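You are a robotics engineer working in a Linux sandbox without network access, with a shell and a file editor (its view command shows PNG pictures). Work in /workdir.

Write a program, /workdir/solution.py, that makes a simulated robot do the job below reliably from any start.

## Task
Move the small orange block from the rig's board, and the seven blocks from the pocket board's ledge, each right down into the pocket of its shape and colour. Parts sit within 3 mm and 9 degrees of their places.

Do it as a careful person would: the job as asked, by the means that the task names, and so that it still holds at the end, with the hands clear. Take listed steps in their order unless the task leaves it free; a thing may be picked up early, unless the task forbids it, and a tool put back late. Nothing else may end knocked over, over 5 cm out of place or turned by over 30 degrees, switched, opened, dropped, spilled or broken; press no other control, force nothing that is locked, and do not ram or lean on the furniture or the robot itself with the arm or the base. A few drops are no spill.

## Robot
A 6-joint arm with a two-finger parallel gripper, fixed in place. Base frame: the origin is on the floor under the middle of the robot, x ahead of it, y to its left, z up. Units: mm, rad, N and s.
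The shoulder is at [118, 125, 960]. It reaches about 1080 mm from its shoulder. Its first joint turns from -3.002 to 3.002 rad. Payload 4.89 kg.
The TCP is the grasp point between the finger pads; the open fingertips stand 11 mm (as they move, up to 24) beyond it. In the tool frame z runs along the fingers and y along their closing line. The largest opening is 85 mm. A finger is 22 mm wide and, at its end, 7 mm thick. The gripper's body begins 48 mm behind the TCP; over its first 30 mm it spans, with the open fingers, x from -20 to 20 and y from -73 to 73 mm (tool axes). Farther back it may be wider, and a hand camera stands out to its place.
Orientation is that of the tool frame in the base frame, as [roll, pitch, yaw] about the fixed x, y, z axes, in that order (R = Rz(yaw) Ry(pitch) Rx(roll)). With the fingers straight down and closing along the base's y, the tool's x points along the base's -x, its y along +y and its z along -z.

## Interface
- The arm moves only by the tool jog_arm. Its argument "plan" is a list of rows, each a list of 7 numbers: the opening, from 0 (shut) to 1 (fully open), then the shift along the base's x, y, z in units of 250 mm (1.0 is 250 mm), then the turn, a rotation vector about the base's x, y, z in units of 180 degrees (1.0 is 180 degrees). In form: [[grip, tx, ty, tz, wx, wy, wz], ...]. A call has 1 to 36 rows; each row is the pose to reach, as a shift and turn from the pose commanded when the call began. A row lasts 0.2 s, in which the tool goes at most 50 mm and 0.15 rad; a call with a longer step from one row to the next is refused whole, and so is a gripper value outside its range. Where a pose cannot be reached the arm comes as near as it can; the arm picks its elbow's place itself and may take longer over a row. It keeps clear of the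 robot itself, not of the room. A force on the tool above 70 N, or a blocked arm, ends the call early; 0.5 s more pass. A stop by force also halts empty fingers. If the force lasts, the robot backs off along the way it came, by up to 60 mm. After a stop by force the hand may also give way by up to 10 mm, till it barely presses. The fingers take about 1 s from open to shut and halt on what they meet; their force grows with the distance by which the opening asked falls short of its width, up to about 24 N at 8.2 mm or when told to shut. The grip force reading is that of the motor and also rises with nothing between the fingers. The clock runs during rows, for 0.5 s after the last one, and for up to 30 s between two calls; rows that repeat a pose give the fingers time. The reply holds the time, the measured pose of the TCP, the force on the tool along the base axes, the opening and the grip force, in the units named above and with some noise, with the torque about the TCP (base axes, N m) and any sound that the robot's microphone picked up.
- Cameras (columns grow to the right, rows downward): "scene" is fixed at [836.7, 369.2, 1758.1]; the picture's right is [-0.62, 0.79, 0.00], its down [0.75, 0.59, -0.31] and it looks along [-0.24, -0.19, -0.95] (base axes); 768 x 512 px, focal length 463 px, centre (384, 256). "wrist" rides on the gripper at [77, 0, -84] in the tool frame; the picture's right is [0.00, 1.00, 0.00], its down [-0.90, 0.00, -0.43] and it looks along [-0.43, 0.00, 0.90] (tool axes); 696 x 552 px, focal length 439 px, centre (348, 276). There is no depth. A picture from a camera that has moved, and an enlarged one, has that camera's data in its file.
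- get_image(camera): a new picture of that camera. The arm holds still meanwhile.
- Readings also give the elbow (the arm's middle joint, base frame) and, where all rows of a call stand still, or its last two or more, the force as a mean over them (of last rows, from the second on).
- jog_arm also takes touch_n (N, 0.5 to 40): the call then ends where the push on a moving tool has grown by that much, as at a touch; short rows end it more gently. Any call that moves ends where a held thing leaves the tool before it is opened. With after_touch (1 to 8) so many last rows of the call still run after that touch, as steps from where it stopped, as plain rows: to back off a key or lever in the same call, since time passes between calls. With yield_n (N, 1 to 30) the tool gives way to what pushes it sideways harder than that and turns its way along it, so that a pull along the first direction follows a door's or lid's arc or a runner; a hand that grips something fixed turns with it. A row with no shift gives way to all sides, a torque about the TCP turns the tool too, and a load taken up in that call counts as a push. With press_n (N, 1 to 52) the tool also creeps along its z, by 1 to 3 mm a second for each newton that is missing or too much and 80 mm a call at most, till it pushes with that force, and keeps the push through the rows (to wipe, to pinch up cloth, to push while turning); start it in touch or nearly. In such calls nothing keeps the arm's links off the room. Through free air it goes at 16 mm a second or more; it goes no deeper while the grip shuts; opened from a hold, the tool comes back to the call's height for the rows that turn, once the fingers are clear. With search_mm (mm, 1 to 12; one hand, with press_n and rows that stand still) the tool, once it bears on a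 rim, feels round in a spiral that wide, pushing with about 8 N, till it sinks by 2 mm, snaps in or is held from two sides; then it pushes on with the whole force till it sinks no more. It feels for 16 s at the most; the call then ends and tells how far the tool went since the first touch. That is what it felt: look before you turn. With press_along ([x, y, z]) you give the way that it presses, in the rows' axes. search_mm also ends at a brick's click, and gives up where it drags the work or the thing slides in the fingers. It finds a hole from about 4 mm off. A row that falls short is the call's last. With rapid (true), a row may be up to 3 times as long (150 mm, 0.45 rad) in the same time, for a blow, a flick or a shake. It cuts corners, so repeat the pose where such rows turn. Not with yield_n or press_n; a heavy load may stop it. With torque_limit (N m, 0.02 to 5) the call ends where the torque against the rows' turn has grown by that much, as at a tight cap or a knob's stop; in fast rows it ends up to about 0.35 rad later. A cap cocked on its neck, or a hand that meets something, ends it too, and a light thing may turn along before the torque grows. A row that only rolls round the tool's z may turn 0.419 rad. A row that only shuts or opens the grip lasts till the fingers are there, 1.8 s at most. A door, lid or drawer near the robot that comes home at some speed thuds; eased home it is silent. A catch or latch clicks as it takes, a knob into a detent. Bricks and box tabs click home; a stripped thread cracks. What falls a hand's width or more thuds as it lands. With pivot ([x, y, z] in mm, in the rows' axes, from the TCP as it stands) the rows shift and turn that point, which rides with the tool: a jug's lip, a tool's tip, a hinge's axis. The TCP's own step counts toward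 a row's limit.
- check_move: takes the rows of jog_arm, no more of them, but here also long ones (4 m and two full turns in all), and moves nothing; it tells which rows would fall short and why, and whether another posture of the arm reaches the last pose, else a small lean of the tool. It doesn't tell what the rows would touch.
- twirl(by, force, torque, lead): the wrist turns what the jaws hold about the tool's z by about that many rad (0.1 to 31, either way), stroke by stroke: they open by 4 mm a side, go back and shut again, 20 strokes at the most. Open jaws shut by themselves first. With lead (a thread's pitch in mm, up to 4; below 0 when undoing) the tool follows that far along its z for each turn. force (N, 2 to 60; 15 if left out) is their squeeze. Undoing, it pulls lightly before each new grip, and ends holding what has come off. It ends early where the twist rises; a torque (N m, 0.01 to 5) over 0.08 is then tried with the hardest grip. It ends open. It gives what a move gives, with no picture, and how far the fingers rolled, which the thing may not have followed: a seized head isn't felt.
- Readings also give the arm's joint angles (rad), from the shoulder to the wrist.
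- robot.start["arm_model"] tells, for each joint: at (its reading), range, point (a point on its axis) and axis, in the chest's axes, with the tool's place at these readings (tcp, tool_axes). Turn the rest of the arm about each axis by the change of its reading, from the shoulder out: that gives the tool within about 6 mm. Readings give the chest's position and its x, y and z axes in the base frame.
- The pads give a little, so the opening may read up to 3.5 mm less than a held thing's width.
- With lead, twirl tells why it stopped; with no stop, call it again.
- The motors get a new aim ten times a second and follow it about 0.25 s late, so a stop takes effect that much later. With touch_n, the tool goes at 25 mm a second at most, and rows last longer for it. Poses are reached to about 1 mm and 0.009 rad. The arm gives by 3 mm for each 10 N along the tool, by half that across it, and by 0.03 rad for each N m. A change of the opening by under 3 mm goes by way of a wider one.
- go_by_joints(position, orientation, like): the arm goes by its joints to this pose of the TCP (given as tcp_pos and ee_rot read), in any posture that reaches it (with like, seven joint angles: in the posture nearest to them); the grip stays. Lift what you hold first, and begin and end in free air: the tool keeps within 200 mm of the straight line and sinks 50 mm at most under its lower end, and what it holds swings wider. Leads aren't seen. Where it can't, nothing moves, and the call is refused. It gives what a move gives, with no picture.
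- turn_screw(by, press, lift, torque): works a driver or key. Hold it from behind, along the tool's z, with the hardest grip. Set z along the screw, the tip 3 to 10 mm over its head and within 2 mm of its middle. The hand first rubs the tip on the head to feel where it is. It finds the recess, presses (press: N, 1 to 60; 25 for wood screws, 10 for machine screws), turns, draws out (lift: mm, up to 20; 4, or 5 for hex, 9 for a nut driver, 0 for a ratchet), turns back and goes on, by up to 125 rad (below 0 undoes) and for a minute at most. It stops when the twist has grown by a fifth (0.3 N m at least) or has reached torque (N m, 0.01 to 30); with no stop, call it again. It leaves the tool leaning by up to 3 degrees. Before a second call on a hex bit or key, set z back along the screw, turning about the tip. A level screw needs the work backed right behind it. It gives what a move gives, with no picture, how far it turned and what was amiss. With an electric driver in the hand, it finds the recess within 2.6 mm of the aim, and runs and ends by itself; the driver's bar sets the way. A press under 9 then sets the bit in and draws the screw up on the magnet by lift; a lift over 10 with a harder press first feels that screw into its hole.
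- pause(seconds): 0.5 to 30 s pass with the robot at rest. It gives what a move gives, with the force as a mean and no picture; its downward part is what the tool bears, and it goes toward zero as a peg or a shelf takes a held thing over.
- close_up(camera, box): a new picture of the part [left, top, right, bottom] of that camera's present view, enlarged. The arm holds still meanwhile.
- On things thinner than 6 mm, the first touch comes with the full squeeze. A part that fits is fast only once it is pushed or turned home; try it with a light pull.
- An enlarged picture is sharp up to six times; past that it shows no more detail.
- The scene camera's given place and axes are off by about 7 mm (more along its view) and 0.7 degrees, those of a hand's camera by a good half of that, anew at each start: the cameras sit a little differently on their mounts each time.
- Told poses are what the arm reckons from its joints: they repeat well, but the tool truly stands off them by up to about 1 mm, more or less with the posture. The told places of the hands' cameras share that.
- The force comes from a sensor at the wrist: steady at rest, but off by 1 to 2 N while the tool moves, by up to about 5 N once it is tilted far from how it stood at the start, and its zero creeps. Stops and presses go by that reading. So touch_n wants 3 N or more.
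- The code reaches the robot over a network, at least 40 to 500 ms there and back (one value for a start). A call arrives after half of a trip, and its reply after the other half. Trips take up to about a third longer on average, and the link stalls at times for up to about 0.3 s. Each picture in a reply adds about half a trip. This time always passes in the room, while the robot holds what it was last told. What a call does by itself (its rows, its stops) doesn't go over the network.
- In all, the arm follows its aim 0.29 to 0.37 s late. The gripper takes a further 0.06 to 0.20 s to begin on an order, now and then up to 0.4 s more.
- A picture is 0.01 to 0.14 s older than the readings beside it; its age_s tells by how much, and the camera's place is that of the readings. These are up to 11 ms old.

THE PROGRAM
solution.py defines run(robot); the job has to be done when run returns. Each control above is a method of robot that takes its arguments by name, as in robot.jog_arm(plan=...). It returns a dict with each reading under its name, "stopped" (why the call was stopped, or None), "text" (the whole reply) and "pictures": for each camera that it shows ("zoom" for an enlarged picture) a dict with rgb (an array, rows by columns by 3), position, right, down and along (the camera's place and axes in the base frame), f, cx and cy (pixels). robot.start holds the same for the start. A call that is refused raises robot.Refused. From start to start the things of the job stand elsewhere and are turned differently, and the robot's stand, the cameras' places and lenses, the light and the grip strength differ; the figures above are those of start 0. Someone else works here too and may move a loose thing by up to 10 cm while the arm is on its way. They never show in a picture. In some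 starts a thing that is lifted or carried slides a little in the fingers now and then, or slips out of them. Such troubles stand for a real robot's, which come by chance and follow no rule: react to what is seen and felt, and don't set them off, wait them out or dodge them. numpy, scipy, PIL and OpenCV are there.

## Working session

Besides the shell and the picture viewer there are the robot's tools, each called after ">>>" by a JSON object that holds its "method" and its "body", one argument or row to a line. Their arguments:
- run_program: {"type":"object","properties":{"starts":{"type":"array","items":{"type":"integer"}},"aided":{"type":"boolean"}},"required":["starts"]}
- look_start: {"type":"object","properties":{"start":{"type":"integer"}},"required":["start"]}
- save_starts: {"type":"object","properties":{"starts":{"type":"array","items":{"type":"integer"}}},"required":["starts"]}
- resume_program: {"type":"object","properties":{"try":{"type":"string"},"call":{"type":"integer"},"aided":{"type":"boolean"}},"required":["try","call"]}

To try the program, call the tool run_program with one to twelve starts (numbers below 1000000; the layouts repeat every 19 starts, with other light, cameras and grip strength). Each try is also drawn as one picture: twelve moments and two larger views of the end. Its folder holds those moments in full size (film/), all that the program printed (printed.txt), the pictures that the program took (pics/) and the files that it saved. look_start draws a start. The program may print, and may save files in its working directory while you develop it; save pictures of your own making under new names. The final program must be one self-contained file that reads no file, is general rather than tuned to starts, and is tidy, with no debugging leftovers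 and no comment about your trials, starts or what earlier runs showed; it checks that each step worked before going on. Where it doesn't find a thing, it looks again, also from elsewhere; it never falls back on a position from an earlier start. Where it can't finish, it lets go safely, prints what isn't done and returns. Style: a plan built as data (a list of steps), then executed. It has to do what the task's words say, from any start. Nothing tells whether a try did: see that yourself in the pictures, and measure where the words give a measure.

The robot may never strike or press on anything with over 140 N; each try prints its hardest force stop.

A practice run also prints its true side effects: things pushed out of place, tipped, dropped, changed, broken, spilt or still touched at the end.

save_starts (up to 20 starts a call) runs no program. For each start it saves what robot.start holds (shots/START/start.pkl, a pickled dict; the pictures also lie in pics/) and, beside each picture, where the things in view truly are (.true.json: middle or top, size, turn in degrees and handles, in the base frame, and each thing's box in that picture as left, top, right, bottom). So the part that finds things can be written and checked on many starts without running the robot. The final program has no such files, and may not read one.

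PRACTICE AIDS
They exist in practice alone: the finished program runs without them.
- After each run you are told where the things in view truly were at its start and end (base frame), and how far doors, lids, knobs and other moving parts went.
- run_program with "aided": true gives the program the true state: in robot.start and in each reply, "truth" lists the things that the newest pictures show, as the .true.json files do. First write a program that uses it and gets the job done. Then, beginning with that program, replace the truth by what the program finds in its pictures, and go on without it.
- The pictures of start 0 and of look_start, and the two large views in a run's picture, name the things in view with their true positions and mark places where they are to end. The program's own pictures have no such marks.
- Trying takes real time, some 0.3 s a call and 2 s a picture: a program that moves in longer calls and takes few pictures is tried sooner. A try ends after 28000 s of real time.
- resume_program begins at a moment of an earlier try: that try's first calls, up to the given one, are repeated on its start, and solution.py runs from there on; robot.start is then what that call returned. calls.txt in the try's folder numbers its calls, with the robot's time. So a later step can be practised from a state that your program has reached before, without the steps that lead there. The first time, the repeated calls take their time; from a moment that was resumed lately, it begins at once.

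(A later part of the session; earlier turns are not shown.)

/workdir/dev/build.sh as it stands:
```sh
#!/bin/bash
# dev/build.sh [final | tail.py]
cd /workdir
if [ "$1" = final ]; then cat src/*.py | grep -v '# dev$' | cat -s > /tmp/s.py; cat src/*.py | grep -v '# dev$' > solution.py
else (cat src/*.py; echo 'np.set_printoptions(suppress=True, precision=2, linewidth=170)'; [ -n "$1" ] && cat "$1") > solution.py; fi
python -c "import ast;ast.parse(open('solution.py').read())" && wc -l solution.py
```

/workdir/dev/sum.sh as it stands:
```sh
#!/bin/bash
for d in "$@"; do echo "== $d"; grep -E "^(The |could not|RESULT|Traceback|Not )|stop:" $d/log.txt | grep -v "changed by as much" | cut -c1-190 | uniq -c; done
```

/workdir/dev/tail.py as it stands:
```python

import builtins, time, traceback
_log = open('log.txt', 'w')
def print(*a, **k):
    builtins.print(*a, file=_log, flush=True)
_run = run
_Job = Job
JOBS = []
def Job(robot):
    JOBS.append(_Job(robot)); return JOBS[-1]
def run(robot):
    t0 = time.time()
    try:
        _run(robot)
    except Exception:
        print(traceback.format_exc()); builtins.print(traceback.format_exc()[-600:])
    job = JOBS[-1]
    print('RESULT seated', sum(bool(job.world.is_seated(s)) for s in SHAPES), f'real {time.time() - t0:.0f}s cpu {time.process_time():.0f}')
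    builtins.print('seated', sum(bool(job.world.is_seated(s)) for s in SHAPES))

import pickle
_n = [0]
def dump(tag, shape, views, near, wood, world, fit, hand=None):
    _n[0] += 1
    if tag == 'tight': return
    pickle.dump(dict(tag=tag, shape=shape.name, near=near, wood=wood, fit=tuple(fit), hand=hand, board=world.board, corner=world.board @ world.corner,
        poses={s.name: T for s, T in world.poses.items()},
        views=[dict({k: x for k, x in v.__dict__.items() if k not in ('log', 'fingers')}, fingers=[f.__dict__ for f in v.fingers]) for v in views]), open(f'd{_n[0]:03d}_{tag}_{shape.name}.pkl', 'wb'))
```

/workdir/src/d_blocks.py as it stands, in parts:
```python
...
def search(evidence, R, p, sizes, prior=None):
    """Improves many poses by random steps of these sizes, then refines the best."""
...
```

```bash
cd /workdir; cp -r src dev/src_v1
python - <<'E'
import re,glob,numpy as np
np.set_printoptions(suppress=True,precision=2,linewidth=160)
R={};ends=[];rims=[];seats=[]
for f in sorted(glob.glob('runs/010*/log.txt')):
    L=open(f).read().split('\n'); first=False
    for i,l in enumerate(L):
        if 'grip ' in l: first=True
        if ' move ' in l: mv=l
        m=re.search(r'sight loose (\w+) \[(.*)\] score (\S+) share (\S+)',l)
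        if m:
            x=np.array(m[2].split(),float); t=re.search(r'share (\S+)',L[i+1])[1]
            ray=np.array([-.6,0,.8]); d=x[:3]@ray; tr=x[:3]@[.8,0,.6]
            if abs(tr)>1 or abs(x[4])>3 or abs(d)>2 or float(m[4])<.8: print(f[9:17],m[1],first,x,f'ray {d:.2f} across {tr:.2f}',m[4],t,mv.split('pitch')[1][:12])
            elif first: R.setdefault(m[1],[]).append([d,tr,x[1],*x[3:],float(m[4])-float(t)])
            first=False
        m=re.search(r'down (\w+) .* end \[(.*?)\]',l)
        if m:
            e=np.array(m[2].split(),float); ends.append(e)
            if e[2]>1.5: print('   HIT',f[9:17],mv.split()[1],e)
        m=re.search(r'rims \d+ \[(.*?)\]',l)
        if m: rims.append(np.array(m[1].split(),float))
        m=re.search(r'seat \[(.*?)\]',l)
        if m: seats.append(np.array(m[1].split(),float))
for k,v in R.items(): print(k,len(v),np.mean(v,0),np.std(v,0))
e=np.array([e for e in ends if e[2]<1.5]); print('ends',e.mean(0),e.std(0),np.abs(e).max(0)); print('rims',np.mean(rims,0),np.std(rims,0),np.abs(rims).max(0)); print('seats',np.mean(seats,0),np.std(seats,0),np.abs(seats).max(0))
E
grep -B12 -A22 "sits badly" runs/010_start9/log.txt | cut -c1-150
```

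```text
start10/ orange False [-0.24  0.1   0.27 -0.07  0.8   0.49] ray 0.36 across -0.03 0.77 0.79  -10 -> -10 
   HIT start10/ orange [ 0.32  0.12 11.77]
start10/ green True [-1.44  0.35  1.48 -0.09  2.5   0.74] ray 2.05 across -0.26 0.92 0.81  -1 -> 0 ope
   HIT start10/ red [0.85 0.3  9.95]
start11/ orange True [-0.62  0.33  0.88  0.1   0.54 -0.17] ray 1.08 across 0.03 0.79 0.76  -10 -> -10 
start11/ orange False [-0.73  0.03  1.32  0.04  0.53 -0.06] ray 1.49 across 0.21 0.78 0.77  -10 -> -10 
start11/ green False [-0.92  0.02  1.16  0.12  4.14 -0.75] ray 1.48 across -0.04 0.96 0.95  -1 -> 0 ope
start11/ yellow True [-1.68  0.03  1.25  0.38  2.47 -0.45] ray 2.01 across -0.59 0.94 0.84  -1 -> 0 ope
start16/ green False [-1.47 -0.13  1.5   0.03  4.24  0.03] ray 2.08 across -0.28 0.96 0.84  -1 -> 0 ope
   HIT start16/ red [-0.16  0.09  9.27]
   HIT start16/ red [-0.17  0.09  9.  ]
start16/ white False [ 0.58 -0.05 -0.38 -0.16 -3.11  0.71] ray -0.65 across 0.24 0.91 0.84  1 -> 0 open
   HIT start17/ orange [-0.13 -0.48 11.33]
   HIT start17/ orange [ 0.11  0.62 12.42]
   HIT start17/ orange [ 0.94  0.87 12.6 ]
start17/ purple True [-0.19  0.04  7.01  0.33  6.07  0.01] ray 5.72 across 4.05 0.88 0.48  -1 -> 0 ope
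start17/ purple False [ 0.47 -0.14  2.3   0.04  2.75 -0.11] ray 1.56 across 1.76 0.87 0.55  -1 -> 0 ope
start17/ white True [-0.87  0.3   1.05  0.07  3.07 -0.67] ray 1.36 across -0.07 0.90 0.86  -1 -> 0 ope
start17/ pink False [0.98 0.43 2.45 0.12 1.26 0.43] ray 1.37 across 2.25 0.92 0.46  -1 -> 0 ope
start2/l green True [-0.04  0.27  3.24  0.2  -0.86  0.39] ray 2.62 across 1.91 0.85 0.46  -1 -> 0 ope
start2/l green False [-1.74  0.02  1.53 -0.13  4.51  0.03] ray 2.27 across -0.47 0.93 0.82  -1 -> 0 ope
start2/l blue True [-0.04  0.44  4.13 -0.01 -0.37 -0.08] ray 3.33 across 2.45 0.91 0.41  -1 -> 0 ope
start2/l red True [ 0.79  0.16 -0.43 -0.26 -4.94 -1.2 ] ray -0.82 across 0.37 0.86 0.76  -13 -> 0 op
start2/l red False [-1.02 -0.09  0.87 -0.11  3.87  0.16] ray 1.31 across -0.29 0.92 0.87  -13 -> 0 op
start2/l yellow True [-1.48 -0.68  1.89 -0.38  3.46 -0.06] ray 2.40 across -0.05 0.93 0.77  -1 -> 0 ope
start2/l yellow False [ 0.51  0.17 -0.68  0.01 -3.4   0.69] ray -0.85 across 0.00 0.89 0.89  -1 -> 0 ope
   HIT start2/l white [-0.03  0.03 10.12]
orange 5 [ 0.29 -0.16  0.11 -0.02  1.07 -0.12  0.11] [0.84 0.33 0.17 0.1  0.76 0.37 0.06]
blue 6 [ 0.38 -0.09  0.34 -0.03 -0.79  0.21  0.02] [0.27 0.08 0.25 0.14 0.3  1.07 0.02]
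red 5 [ 0.79 -0.4   0.36  0.1   1.29  0.06  0.06] [0.67 0.15 0.36 0.32 1.65 0.65 0.1 ]
yellow 4 [ 1.2   0.26 -0.06 -0.07  0.35  0.51  0.15] [0.59 0.33 0.28 0.2  1.34 0.56 0.08]
purple 5 [ 1.01 -0.27  0.03 -0.    1.92  0.34  0.09] [0.54 0.22 0.25 0.3  0.47 0.21 0.06]
white 6 [ 0.22  0.04 -0.16 -0.02 -1.49  0.24  0.05] [0.68 0.41 0.28 0.13 0.7  0.79 0.05]
pink 6 [ 0.63  0.2   0.34  0.05  0.98 -0.4   0.04] [0.65 0.32 0.31 0.13 1.4  0.7  0.06]
green 5 [ 0.05 -0.2   0.1   0.12 -0.96  0.12  0.03] [0.38 0.13 0.3  0.25 0.23 0.39 0.05]
ends [ 0.15  0.09 -0.36] [0.51 0.38 0.62] [1.81 0.81 1.72]
rims [-0.22  0.02  0.02] [0.18 0.2  0.06] [0.68 0.52 0.34]
seats [ 0.17 -0.26  0.01] [0.1  0.55 0.01] [0.4  1.25 0.02]
      sight tight orange [ 0.09  0.03  0.09 -0.06  0.25  0.07] score 1.08 share 0.89
      rims 158 [ 0.05 -0.42  0.02] 0.07
      down False off [-0.74 -0.17  0.  ] end [-0.31  0.17 -0.86] [-0.1, 0.6, 3.1]
      sight seat orange [-0.06 -0.05  0.34 -0.21 -0.21  0.03] score 1.17 share 0.94
      seat [ 0.07 -0.34  0.  ]
done: seat the orange block
   fit green [-193.8 -235.    -3.2] tilt 1 score 1.45 share 0.87  
   move green w 28.0 cost 48 pitch -11 -> -10 open 46 38 t=82
      sight pre green [-0.13  0.06 -0.11  0.13 -0.62 -0.17] score 1.66 share 0.94
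      grip 27.9 28.0 24.9 [0.3, 0.4, 0.0] [-0.02 -0.68  0.38]
      sight loose green [-0.01 -0.23 -0.51  0.14 -1.19 -0.28] score 1.14 share 0.89
      sight tight green [-0.16 -0.22 -0.15  0.1  -0.72 -0.23] score 1.14 share 0.90
The green block: it sits badly between the fingers.
      sight loose green [-0.43  0.1   0.1   0.14  2.81 -0.32] score 1.47 share 0.94
      sight tight green [-0.09  0.08 -0.12  0.04 -0.01 -0.17] score 1.53 share 0.91
      sight loose green [ 0.05  0.05 -0.36  0.01 -0.16  0.03] score 1.42 share 0.90
      sight tight green [-0.09  0.05 -0.1   0.03 -0.01 -0.02] score 1.43 share 0.91
      down False off [-0.07  0.03  0.  ] end [-0.05 -0.09 -0.45] [-0.3, 0.4, 0.9]
   fit yellow [  18.6 -165.    -2.2] tilt 2 score 1.20 share 0.87  
   fit pink [ 121.6 -143.    -2.3] tilt 1 score 1.49 share 0.91  
   fit green [  80.8 -170.1   -2.5] tilt 1 score 1.47 share 0.95  
   move green w 28.0 cost 48 pitch -11 -> -10 open 46 38 t=123
      sight pre green [-0.   -0.01  0.03  0.28 -0.38 -0.03] score 1.57 share 0.97
      grip 27.9 28.0 25.8 [-0.3, -0.3, 0.4] [0.17 0.82 0.15]
      sight loose green [-0.21 -0.13  0.27  0.15 -0.63 -0.  ] score 1.15 share 0.90
      sight tight green [-0.03 -0.13  0.02  0.11 -0.52  0.01] score 1.12 share 0.89
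      sight loose green [-0.01 -0.24  0.32  0.11  0.02 -0.17] score 1.20 share 0.88
      sight tight green [ 0.1  -0.22  0.1   0.1  -0.09 -0.2 ] score 1.18 share 0.86
      rims 141 [-0.12 -0.09  0.02] 0.08
      down False off [0.03 0.39 0.  ] end [0.81 0.38 0.29] [-1.1, -0.6, 5.8]
      sight seat green [-0.06 -0.13 -0.27 -0.15 -0.36 -0.07] score 1.04 share 0.94
      seat [0.13 0.28 0.01]
done: seat the green block
   fit blue [-185.4 -113.7    0.3] tilt 19 score 1.23 share 0.91  
   move blue w 25.8 cost 6 pitch -19 -> 0 open 44 36 t=161
```

```bash
cd /workdir && ls src dev && wc -l src/*.py && cat dev/build.sh && cat dev/tail.py && cat dev/sum.sh
```

```text
dev:
base.py
build.sh
cal0.pkl
cal10.pkl
calib0.py
calib1.py
calib2.py
e1.py
e2.py
e3.py
e4.py
kin.py
lib.py
m0.png
m1.png
m2.png
m3.png
m4.png
mont.py
overview.py
p1.pkl
p10.pkl
p11.pkl
p13.pkl
p16.pkl
p17.pkl
p18.pkl
p2.pkl
p5.pkl
p8.pkl
p9.pkl
rect.py
show.py
src_v1
sub.py
sum.sh
t1.py
t10.py
t11.py
t2.py
t3.py
t4.py
t5.py
t6.py
t7.py
t8.py
t9.py
tail.py
v.png
v2.png
w1.pkl
w10.pkl
w11.pkl
w13.pkl
w16.pkl
w17.pkl
w18.pkl
w2.pkl
w5.pkl
w8.pkl
w9.pkl

src:
a_geom.py
b_parts.py
c_board.py
d_blocks.py
e_kin.py
f_world.py
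g_grasp.py
h_arm.py
i_scout.py
j_job.py
  152 src/a_geom.py
   67 src/b_parts.py
  174 src/c_board.py
  276 src/d_blocks.py
  107 src/e_kin.py
   81 src/f_world.py
  222 src/g_grasp.py
   77 src/h_arm.py
  171 src/i_scout.py
  161 src/j_job.py
 1488 total
#!/bin/bash
# dev/build.sh [final | tail.py]
cd /workdir
if [ "$1" = final ]; then cat src/*.py | grep -v '# dev$' | cat -s > /tmp/s.py; cat src/*.py | grep -v '# dev$' > solution.py
else (cat src/*.py; echo 'np.set_printoptions(suppress=True, precision=2, linewidth=170)'; [ -n "$1" ] && cat "$1") > solution.py; fi
python -c "import ast;ast.parse(open('solution.py').read())" && wc -l solution.py

import builtins, time, traceback
_log = open('log.txt', 'w')
def print(*a, **k):
    builtins.print(*a, file=_log, flush=True)
_run = run
_Job = Job
JOBS = []
def Job(robot):
    JOBS.append(_Job(robot)); return JOBS[-1]
def run(robot):
    t0 = time.time()
    try:
        _run(robot)
    except Exception:
        print(traceback.format_exc()); builtins.print(traceback.format_exc()[-600:])
    job = JOBS[-1]
    print('RESULT seated', sum(bool(job.world.is_seated(s)) for s in SHAPES), f'real {time.time() - t0:.0f}s cpu {time.process_time():.0f}')
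    builtins.print('seated', sum(bool(job.world.is_seated(s)) for s in SHAPES))

import pickle
_n = [0]
def dump(tag, shape, views, near, wood, world, fit, hand=None):
    _n[0] += 1
    if tag == 'tight': return
    pickle.dump(dict(tag=tag, shape=shape.name, near=near, wood=wood, fit=tuple(fit), hand=hand, board=world.board, corner=world.board @ world.corner,
        poses={s.name: T for s, T in world.poses.items()},
        views=[dict({k: x for k, x in v.__dict__.items() if k not in ('log', 'fingers')}, fingers=[f.__dict__ for f in v.fingers]) for v in views]), open(f'd{_n[0]:03d}_{tag}_{shape.name}.pkl', 'wb'))
#!/bin/bash
for d in "$@"; do echo "== $d"; grep -E "^(The |could not|RESULT|Traceback|Not )|stop:" $d/log.txt | grep -v "changed by as much" | cut -c1-190 | uniq -c; done
```

```bash
cd /workdir && cat src/a_geom.py src/b_parts.py
```

```text
from collections import namedtuple
from functools import lru_cache, partial
from itertools import product

import cv2
import numpy as np
from scipy.optimize import least_squares
from scipy.spatial.transform import Rotation

UP = np.array([0.0, 0.0, 1.0])
deg = np.radians


class Trouble(Exception):
    """A step did not go as planned."""


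# ---------------------------------------------------------------- geometry

def unit(v):
    v = np.asarray(v, float)
    return v / np.maximum(np.linalg.norm(v, axis=-1, keepdims=True), 1e-12)


def turn(w):
    return cv2.Rodrigues(np.asarray(w, float))[0]


def rotvec(R):
    return Rotation.from_matrix(R).as_rotvec()


def pose(R=None, p=(0, 0, 0)):
    T = np.eye(4)
    T[:3, :3] = np.eye(3) if R is None else R
    T[:3, 3] = p
    return T


def flat_pose(x, y, z, yaw):
    return pose(turn(UP * yaw), (x, y, z))


def shifted(T, by):
    return pose(T[:3, :3], T[:3, 3] + by)


def nudged(T, d):
    """T shifted by d[:3] and turned about its own origin by d[3:]."""
    return pose(turn(d[3:]) @ T[:3, :3], T[:3, 3] + d[:3])


def inv(T):
    return pose(T[:3, :3].T, -T[:3, :3].T @ T[:3, 3])


def apply(T, X):
    return np.asarray(X, float) @ T[:3, :3].T + T[:3, 3]


def yaw_of(T):
    return np.arctan2(T[1, 0], T[0, 0])


def angle(a, b):
    return np.arccos(np.clip(np.dot(a, b), -1, 1))


def level(points, z=0.0):
    points = np.asarray(points, float)
    return np.concatenate([points[..., :2], np.full(points.shape[:-1] + (1,), z)], -1)


def side_normals(outline):
    d = np.roll(outline, -1, 0) - outline
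    return unit(np.column_stack([d[:, 1], -d[:, 0]]))


def grown(outline, by):
    """A convex outline with each side moved outward."""
    n = side_normals(outline)
    m = np.roll(n, 1, 0)
    return outline + by * (n + m) / (1 + np.sum(n * m, 1, keepdims=True))


def arc(radius, first, last, count):
    a = deg(np.linspace(first, last, count))
    return radius * np.column_stack([np.cos(a), np.sin(a)])


def rectangle(x0, x1, y0, y1):
    return np.array([(x0, y0), (x1, y0), (x1, y1), (x0, y1)], float)


def pieces(a, b, spacing):
    """Midpoints and vectors of the equal pieces of the segment from a to b."""
    n = max(1, round(np.linalg.norm(b - a) / spacing))
    return a + np.outer((np.arange(n) + 0.5) / n, b - a), np.tile((b - a) / n, (n, 1))


def distance(A, B):
    return np.linalg.norm(A[:3, 3] - B[:3, 3])


def tilt(T):
    """The angle between the pose's z axis and the vertical, either way up."""
    return np.arccos(min(1.0, abs(T[2, 2])))


class Solid:
    """A convex prism: an outline in the xy plane of the frame T, between two heights."""

    def __init__(self, name, T, outline, low, high):
        outline = np.array(outline, float)
        self.name = name
        self.corners = apply(T, np.vstack([level(outline, low), level(outline, high)]))
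        self.normals = np.vstack([level(side_normals(outline)), UP, -UP]) @ T[:3, :3].T
        self.offsets = (self.corners @ self.normals.T).max(0)
        self.low, self.high = self.corners.min(0), self.corners.max(0)

    def gaps(self, points):
        """Never more than the points' true distances; negative inside."""
        return (points @ self.normals.T - self.offsets).max(-1)

    def hides(self, eye, points):
        """Which of the points it hides from the eye."""
        rate, room = (points - eye) @ self.normals.T, self.offsets - self.normals @ eye
        part = room / np.where(np.abs(rate) < 1e-9, 1e-9, rate)
        enter = np.where(rate < 0, part, 0).max(-1).clip(0)
        leave = np.where(rate >= 0, part, 1).min(-1).clip(None, 1)
        return enter < leave - 1e-3


class Obstacles:
    """Many solids, to be tested at once."""

    def __init__(self, solids):
        self.normals = np.vstack([s.normals for s in solids]).astype(np.float32)
        self.offsets = np.concatenate([s.offsets for s in solids]).astype(np.float32)[:, None]
        ends = np.cumsum([len(s.offsets) for s in solids])
        self.spans = [slice(end - len(s.offsets), end) for s, end in zip(solids, ends)]
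        self.low, self.high = np.array([s.low for s in solids]), np.array([s.high for s in solids])

    def room(self, points, radii, most=15.0):
        """The least gap between any of these balls and any solid, up to most."""
        reach = np.reshape(radii, (-1, 1)) + most
        close = np.all((self.low < (points + reach).max(0)) & (self.high > (points - reach).min(0)), 1)
        points = points.T.astype(np.float32)
        for i in np.flatnonzero(close):
            span = self.spans[i]
            most = min(most, ((self.normals[span] @ points - self.offsets[span]).max(0) - radii).min())
        return most


# ---------------------------------------------------------------- the parts
# The board's frame: origin in the middle of its top, x along it, y away from the ledge.

HEIGHT, BEVEL = 27.0, 0.7
POCKET_DEPTH, RIM_WIDTH, LEAD_IN = 12.0, 4.0, 1.2
TABLE_Z, LEDGE_Z, RIG_Z = -16.0, -10.0, 44.0
WOOD = (175, 122, 68)
END_OVER_END = np.diag([-1.0, 1, -1, 1])


class Shape:
    """A block: a prism about its own z, and the pocket that takes it.

    pinches: directions across it, in degrees, in which two pads hold it, each with a cost.
    tint: the stretch that it covers in (log R/G, log G/B), counted from the board's wood.
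    """

    def __init__(self, name, outline, symmetry, pinches, pocket, paint, tint):
        self.name, self.symmetry, self.pinches, self.paint = name, symmetry, pinches, paint
        self.outline, self.tint = np.array(outline, float), tint
        self.pocket = flat_pose(pocket[0], pocket[1], 0, deg(pocket[2]))
        self.seat = shifted(self.pocket, UP * (HEIGHT / 2 - POCKET_DEPTH))
        self.corners = np.vstack([level(self.outline, z) for z in (-HEIGHT / 2, HEIGHT / 2)])
        self.normals = np.vstack([level(side_normals(self.outline)), -UP, UP])
        self.offsets = (self.corners @ self.normals.T).max(0)
        self.twins = [flat_pose(0, 0, 0, 2 * np.pi * k / symmetry) for k in range(symmetry)]
        self.wires = self.edges(4.0)[0]

    def edges(self, spacing):
        """Pieces of its edges: middles, vectors, the faces to their left and right, and which are sharp."""
        n, rows = len(self.outline), []
        for i in range(n):
            j = (i + 1) % n
            for a, b, left, right in ((i, j, i, n), (n + i, n + j, n + 1, i), (j, n + j, i, j)):
                sharp = self.normals[left] @ self.normals[right] < 0.9
                middles, vectors = pieces(self.corners[a], self.corners[b], spacing)
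                rows += [(m, v, left, right, sharp) for m, v in zip(middles, vectors)]
        return [np.array(column) for column in zip(*rows)]

    def solid(self, T):
        return Solid(self.name, T, self.outline, -HEIGHT / 2, HEIGHT / 2)

    def bottom(self, T):
        return apply(T, self.corners)[:, 2].min()


SHAPES = [
    Shape("orange", rectangle(-11, 11, -11, 11), 4, {0: 0, 90: 0},
          (-28, 26, 0), (200, 105, 35), [(0.26, 0.55), (0.38, 1.4)]),
    Shape("green", arc(14, 0, 300, 6), 6, {30: 0, 90: 0, 150: 0, 0: 30, 60: 30, 120: 30},
          (28, -26, 15), (60, 105, 50), [(-1.0, 0.08), (-0.72, 0.22)]),
    Shape("blue", arc(13, 0, 345, 24), 24, dict.fromkeys(np.arange(7.5, 180, 15), 0),
          (84, 26, 0), (65, 75, 110), [(-0.45, -0.66), (-0.8, -0.95)]),
    Shape("red", rectangle(-16, 16, -7, 7), 2, {90: 0, 0: 8},
          (-84, -26, 55), (160, 55, 35), [(0.55, -0.27), (0.85, -0.12)]),
    Shape("yellow", [(18, 0), (0, 11.5), (-18, 0), (0, -11.5)], 2, {57.4: 0, 122.6: 0},
          (28, 26, -30), (180, 130, 40), [(-0.15, 0.55), (-0.03, 1.2)]),
    Shape("purple", [(-11, -13), (11, -13), (11, 4), (0, 15), (-11, 4)], 1, {0: 0, 90: 15, 45: 25, 135: 25},
          (84, -26, 90), (95, 55, 90), [(0.17, -0.9), (0.1, -1.17)]),
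    Shape("white", [(-16, -9), (16, -9), (8, 9), (-8, 9)], 1, {90: 0, 0: 35},
          (-84, 26, 180), (200, 160, 115), None),
    Shape("pink", arc(15, -19.47, 199.47, 15) - (0, 5), 1, {90: 0, 0: 20, 12: 25, 168: 25},
          (-28, -26, -60), (180, 90, 85), [(0.18, -0.68), (0.35, -0.5)]),
]
PLAIN_TINT = [(-0.32, -0.44), (0.04, 0.12)]
```

```bash
cd /workdir && cat src/i_scout.py src/j_job.py
```

```text
# ---------------------------------------------------------------- finding things

CALIBRATION_VIEWS = [(0, 0, -60), (0, 0, 60), (70, -24, 0), (70, 18, 0), (-70, 18, 0), (-70, -24, 0)]
NEAR_PLACES = [(130, -150, TABLE_Z), (-50, -160, TABLE_Z), (-230, -150, TABLE_Z)]
FAR_PLACES = [(-200, 0, 0), (-90, 130, RIG_Z), (40, 130, TABLE_Z), (40, -20, 0), (230, -40, 0), (260, -220, TABLE_Z),
              (60, -230, TABLE_Z), (-140, -230, TABLE_Z), (-350, -200, TABLE_Z)]


def convincing(fit):
    return fit.score > 0.25 and fit.share > 0.66


class Scout:
    """Finds the board, the rig and the blocks, and keeps the world up to date."""

    def __init__(self, arm):
        self.arm, self.world, self.wood = arm, None, None

    def planner(self, shape=None):
        return Planner(self.arm, self.world, shape)

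    def find_board(self):
        picture = self.arm.robot.start["pictures"]["scene"]
        for swing in (-0.4, 0.8, None):
            view = View(picture)
            likeness, board = search_board(view, (700, 780, 860))
            if likeness > 0.7:
                self.world = World(board, rig_corner(view, board @ pose(None, (-50, 90, RIG_Z)))[1])
                return
            if swing:
                pivot = pose(None, self.arm.kinematics.base)
                self.arm.move(pivot @ flat_pose(0, 0, 0, swing) @ inv(pivot) @ self.arm.aim)
                picture = self.arm.robot.get_image(camera="scene")["pictures"]["scene"]
        raise Trouble("the pocket board was not found")

    def calibrate(self):
        """Measures the board's pose and the hand camera's mount from the pockets' rims."""
        arm, world = self.arm, self.world
        inward = arm.kinematics.inward(world.board[:3, 3])
        arm.grip(FULL_OPENING)
        self.planner().go(looking_at(world.board[:3, 3], 270, inward, deg(-8), deg(18)))
        view = arm.picture()
        likeness, board = max((match_board(view, nudged(world.board, [0, 0, dz, 0, 0, yaw]), 340, 220, 2.0)
                               for dz in range(-45, 46, 5) for yaw in deg([-3, -1.5, 0, 1.5, 3])), key=lambda f: f[0])
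        if likeness < 0.5:
            raise Trouble("the hand's camera does not show the pocket board")
        world.board, sightings = board, []
        for swing in (0, 25):
            for azimuth, pitch, along in CALIBRATION_VIEWS:
                T = looking_at(apply(board, (along, 0, 0)), 235, inward + deg(azimuth + swing), deg(pitch), deg(20))
                if self.planner().room(T, FULL_OPENING) >= 12:
                    self.planner().go(T)
                    view = arm.picture()
                    edges = trace_rims(view, match_board(view, board, 280, 160, 1.0)[1])
                    sightings += [(view, edges)] if edges else []
            if len(sightings) >= 5:
                mount, board, error = calibrate(sightings, board)
                print("   cal", len(sightings), arm.mount @ mount[:, 3], board[:3, 3], np.degrees(yaw_of(board)), error)  # dev
                if error < 0.35:
                    arm.mount, world.board = mount, board
                    for view, _ in sightings:
                        view.T = view.told @ mount
                    self.wood = np.median([wood_colour(view, board) for view, _ in sightings], 0)
                    return
        raise Trouble("the pocket board could not be measured")

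    def glance(self, place, reach=310, swing=0.0):
        """A wide picture of a place given in the board's frame; its spots become leads."""
        point = apply(self.world.board, place)
        for T in self.planner().views(point, reach, 1, swing):
            self.planner().go(T)
            view = self.arm.picture()
            self.note(view, point[2] + HEIGHT / 2)
            return view

    def survey(self):
        for place in NEAR_PLACES:
            self.glance(place)

    def find_rig(self):
        world = self.world
        for swing in (0.0, 0.5, -0.5):
            view = self.glance(apply(world.corner, (-35, 35, 0)), 260, swing)
            contrast, corner = rig_corner(view, world.board @ world.corner) if view else (0, None)
            if contrast > 0.4 and distance(corner, world.board @ world.corner) < 15:
                print("   rig", contrast, world.corner[:3, 3], (inv(world.board) @ corner)[:3, 3])  # dev
                world.corner = inv(world.board) @ corner
                return
        print("The rig's place is known from the scene camera only.")

    def note(self, view, z):
        """Turns the patches of the blocks' colours into leads."""
        world = self.world
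        for shape, spots in zip(SHAPES, colour_spots(view, self.wood, z).values()):
            for pixel, area in spots:
                point, floor = world.landing(partial(view.at_height, pixel))
                x, y, _ = apply(inv(world.board), point)
                odd = {"table": 0, "ledge": 0, "board": 0.5, "rig": 2 * (shape.name != "orange" or x < -200)}
                doubt = (abs(np.log(area / 650)) + odd.get(floor, 2) + 1.5 * (floor == "table" and y > -20)
                         + max(0, abs(x + 50) - 300) / 50 + 0.3 * (not view.shows(pixel, 40)))
                leads = world.leads[shape]
                same = [lead for lead in leads if np.linalg.norm(lead.point - point) < 25]
                if floor and doubt < 4:
                    best = min(same + [Lead(doubt, point)], key=lambda lead: lead.doubt)
                    leads[:] = sorted([lead for lead in leads if not any(lead is s for s in same)] + [best],
                                      key=lambda lead: lead.doubt)

    def evidence(self, view, shape, near):
        return Evidence(view, shape, near, self.wood, self.world.solids(shape))

    def study(self, shape, point, swing):
        """Looks at a point from two sides and measures the blocks round it; tells whether the shape is one."""
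        world, shots = self.world, []
        for T in self.planner(shape).views(point, 180, 2, swing):
            self.planner().go(T)
            shots.append((self.arm.picture(), self.arm.picture(point, 2.5)))
            self.note(shots[-1][0], point[2])
        if len(shots) < 2:
            world.leads[shape] = [lead for lead in world.leads[shape] if np.linalg.norm(lead.point - point) > 25]
            return False

        def close(place):
            return np.linalg.norm(place - point) < 85

        for other in [s for s in SHAPES if s is not shape and not world.is_seated(s)] + [shape]:
            places = [lead.point for rank, lead in enumerate(world.leads[other][:3])
                      if close(lead.point) and (other is shape or rank == 0 and lead.doubt < 1.5)]
            world.leads[other] = [lead for lead in world.leads[other] if not close(lead.point)]
            if other in world.poses and close(world.poses[other][:3, 3]):
                places.append(world.poses.pop(other)[:3, 3])
            places += [point] * (other is shape)
            for near in [p for i, p in enumerate(places) if all(np.linalg.norm(p - q) > 8 for q in places[:i])]:
                views = [zoom if zoom.shows(zoom.project(near), 24 * zoom.scale(near)) else wide for wide, zoom in shots]
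                fit = fit_block([self.evidence(view, other, near) for view in views], near)
                print(f"   fit {other.name} {apply(inv(world.board), fit.T[:3, 3]).round(1)} tilt {np.degrees(tilt(fit.T)):.0f} score {fit.score:.2f} share {fit.share:.2f}", "" if convincing(fit) else "NO", "" if world.bears(other, fit.T) else "UNBORNE")  # dev
                dump("fit", other, views, near, self.wood, world, fit)  # dev
                if convincing(fit) and world.bears(other, fit.T):
                    world.poses[other] = fit.T
                    break
        return shape in world.poses

    def locate(self, shape):
        """The block's pose from fresh pictures. Where it is not found, the search goes further afield."""
        world = self.world
        self.arm.grip(FULL_OPENING)
        last = world.poses.pop(shape, None)
        if last is not None:
            world.leads[shape].insert(0, Lead(0.0, last[:3, 3]))
        for stage, places in enumerate(([], NEAR_PLACES, FAR_PLACES, NEAR_PLACES + FAR_PLACES)):
            swing = (0.0, 0.25, -0.6, 1.0)[stage]
            for place in places:
                self.glance(place, swing=swing)
                if world.leads[shape] and world.leads[shape][0].doubt < 0.5:
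                    break
            for _ in range(4):
                if world.leads[shape] and world.leads[shape][0].doubt < 1.5 + stage:
                    if self.study(shape, world.leads[shape][0].point, swing):
                        return world.poses[shape]
        raise Trouble("it was not found")

    def glimpse(self, shape, T):
        """The evidence in one enlarged picture, taken from where the hand is, of a block expected at T."""
        return [self.evidence(self.arm.picture(T[:3, 3], 2.5), shape, T[:3, 3])]

    def sight(self, evidence, prior, tag=""):
        fit = fit_expected(evidence, prior)
        print("      sight", tag, evidence[0].shape.name, (prior.offsets(fit.T[:3, :3], fit.T[:3, 3]).reshape(2, 3) @ self.arm.T[:3, :3] * [[1], [57.3]]).ravel().round(2), f"score {fit.score:.2f} share {fit.share:.2f}")  # dev
        dump(tag, evidence[0].shape, [evidence[0].view], prior.T, self.wood, self.world, fit, self.arm.T)  # dev
        return fit


# ---------------------------------------------------------------- the job

class Job:
    def __init__(self, robot):
        self.arm = Arm(robot)
        self.scout = Scout(self.arm)
        self.held = self.load = None

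    @property
    def world(self):
        return self.scout.world

    def seat(self, shape):
        """Brings one block into its pocket, by way of the open table if it can't be gripped for that."""
        for _ in range(6):
            T = self.scout.locate(shape)
            if self.world.is_seated(shape):
                return
            planner = self.scout.planner(shape)
            move = planner.into_pocket(T) or planner.stand_up(T) or planner.roll_over(T)
            if move is None:
                raise Trouble("the hand can't get at it")
            print(f"   move {shape.name} w {move.grasp.width:.1f} cost {move.grasp.cost:.0f} pitch {np.degrees(np.arcsin(move.pick.T[2, 0])):.0f} -> {np.degrees(np.arcsin(move.place.T[2, 0])):.0f} open {move.pick.opening:.0f} {move.place.opening:.0f} t={self.arm.reading['time_s']:.0f}")  # dev
            try:
                self.pick_up(move)
                self.put_down(move.goal)
            except Trouble as trouble:
                print(f"The {shape.name} block: {trouble}.")
                self.let_go()
            if self.world.is_seated(shape):
                return
        raise Trouble("it did not go in")

    def pick_up(self, move):
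        arm, shape, width = self.arm, move.shape, move.grasp.width
        arm.grip(move.pick.opening)
        self.scout.planner().go(move.pick.outside)
        fit = self.scout.sight(self.scout.glimpse(shape, move.start), Prior(move.start, [1.5, 1.5, 0.5, 0.03, 0.03, 0.06]), "pre")
        if not convincing(fit) or distance(fit.T, move.start) > 2.5:
            raise Trouble("it is no longer where it was")
        arm.move(shifted(arm.aim, move.pick.outside[:3, 3] - arm.T[:3, 3]))
        arm.creep(move.pick.T[:3, 3] - arm.T[:3, 3], 6, 5.0)
        if distance(arm.T, move.pick.T) > 2.5:
            raise Trouble("the fingers met something on the way to it")
        arm.grip(width - 10)
        print("      grip", arm.width, round(width, 1), arm.reading["finger_force"], arm.reading["force"], (arm.T[:3, 3] - move.pick.T[:3, 3]).round(2))  # dev
        if not width - 5 < arm.width < width + 3:
            raise Trouble("the fingers did not close on it")
        load = inv(move.grasp.T)
        load[[0, 2], 3] = apply(inv(arm.T), move.start[:3, 3])[[0, 2]]
        arm.holding, self.held, self.load = width, shape, load
        del self.world.poses[shape]
        outside = self.scout.planner(shape).way_out(move.pick.T, width, inv(move.grasp.T))
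        if arm.creep(outside[:3, 3] - move.pick.T[:3, 3], 20, 5.0):
            raise Trouble("it did not come up")

    def look_at_load(self):
        """Measures anew how the block sits between the fingers; gives how far its corners have moved."""
        arm, before = self.arm, self.load
        expected = arm.T @ before
        evidence = self.scout.glimpse(self.held, expected)
        fit = self.scout.sight(evidence, Prior(expected, [4, 0.7, 4, 0.02, 0.25, 0.1], arm.T[:3, :3]), "loose")
        steady = self.scout.sight(evidence, Prior(expected, [0.3, 0.5, 0.3, 0.015, 0.03, 0.04], arm.T[:3, :3]), "tight")
        if steady.share > fit.share - 0.07 and distance(steady.T, expected) < 1.2:
            fit = steady
        if not convincing(fit):
            raise Trouble("it can't be made out between the fingers")
        self.load = inv(arm.T) @ fit.T
        return np.linalg.norm(apply(self.load, self.held.corners) - apply(before, self.held.corners), axis=1).max()

    def put_down(self, goal):
        arm, shape, planner = self.arm, self.held, self.scout.planner(self.held)
        sunk = POCKET_DEPTH if distance(goal, self.world.board @ shape.seat) < 1 else 0.0

        def hand_for(height):
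            return shifted(goal, UP * height) @ inv(self.load)

        planner.go(hand_for(sunk + 28), self.load)
        self.look_at_load()
        for probe in (0.0, 0.0, 1.3, -1.3):
            for _ in range(3):
                place = planner.stance(hand_for(3.0 if sunk else 0.5), arm.holding, POCKET_PLAYS if sunk else TABLE_PLAYS)
                if place is None:
                    raise Trouble("it sits badly between the fingers")
                arm.move(hand_for(sunk + 4), 15.0)
                if self.look_at_load() < 1.2:
                    break
            if sunk: self.dev_rims(shape, goal)  # dev
            foot = (0, 0, -HEIGHT / 2)
            mark = apply(goal, foot) + probe * unit(level(goal[:3, 3] - apply(arm.T, CAMERA)))
            for _ in range(2):
                off = level(mark - apply(arm.T @ self.load, foot))
                if np.linalg.norm(off) > 0.25:
                    arm.move(shifted(arm.aim, off))
            touched = arm.creep(UP * (goal[2, 3] - (arm.T @ self.load)[2, 3] - (3.0 if sunk else 1.0)), 12 if sunk else 4, 1.5)
            short = (arm.T @ self.load)[2, 3] - goal[2, 3]
            print("      down", touched, "off", off.round(2), "end", (apply(arm.T @ self.load, foot) - apply(goal, foot)).round(2), arm.reading["force"])  # dev
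            if short < 5:
                break
            arm.creep(UP * (sunk + 4 - short), 20, 3.0)
        else:
            raise Trouble("it would not go down")
        self.held = None
        self.world.poses[shape] = goal
        arm.grip(place.opening)
        arm.move(shifted(arm.aim, place.outside[:3, 3] - place.T[:3, 3]), 12.0)
        if sunk:
            self.confirm(shape, goal)

    def confirm(self, shape, seat):
        fit = self.scout.sight(self.scout.glimpse(shape, seat), Prior(seat, [0.4, 0.4, 3, 0.03, 0.03, 0.03]), "seat")
        self.world.poses[shape] = fit.T
        print("      seat", np.round(self.world.seat_error(shape, fit.T), 2))  # dev
        if not convincing(fit):
            del self.world.poses[shape]
            self.world.leads[shape].insert(0, Lead(0.0, seat[:3, 3]))

    def let_go(self):
        """Sets down what is held, opens the hand and draws it back."""
        arm = self.arm
        if self.held and arm.width > arm.holding / 2:
            try:
                arm.creep(UP * 25, 20, 5.0)
                return self.put_down(self.scout.planner(self.held).resting_place(arm.T, self.load))
            except Trouble as trouble:
                print(f"Setting it down: {trouble}.")
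        if self.held:
            self.world.leads[self.held].insert(0, Lead(0.0, self.world.under((arm.T @ self.load)[:3, 3])))
        self.held = None
        arm.grip(max(arm.opening, arm.width + 8))
        outside = self.scout.planner().way_out(arm.T, arm.opening)
        arm.creep(UP * BACK_OFF if outside is None else outside[:3, 3] - arm.T[:3, 3], 15, 5.0)

    def withdraw(self):
        board = self.world.board
        self.scout.planner().go(pose(hand_turn(self.arm.kinematics.inward(board[:3, 3])), apply(board, (0, -160, 220))))

    def dev_rims(self, shape, goal):  # dev
        view, board = self.arm.picture(), self.world.board  # dev
        e = rim_edges(view, board, 1.5); P = apply(board, e[0])  # dev
        keep = ~np.any([s.hides(view.eye, P + UP * .5) for s in view.fingers + [shape.solid(self.arm.T @ self.load)] + self.world.solids()], 0) & (np.linalg.norm(P - goal[:3, 3], axis=1) < 80)  # dev
        e = tuple(x[keep] for x in e)  # dev
        f = least_squares(lambda d: rim_errors(view, view.T, shifted(board, level(d)), e), np.zeros(2), loss="cauchy", f_scale=0.2)  # dev
        print("      rims", keep.sum(), (level(f.x) @ self.arm.T[:3, :3]).round(2), np.median(np.abs(f.fun)).round(2))  # dev


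def run(robot):
    job = Job(robot)
    scout = job.scout
    plan = [("find the pocket board", scout.find_board), ("measure the pocket board", scout.calibrate),
            ("look over the table", scout.survey), ("find the rig", scout.find_rig)]
    plan += [(f"seat the {shape.name} block", partial(job.seat, shape)) for shape in SHAPES]
    plan += [("take the hand away", job.withdraw)]
    for name, step in plan:
        try:
            step()
            print("done:", name)
        except Trouble as trouble:
            print(f"could not {name}: {trouble}")
```

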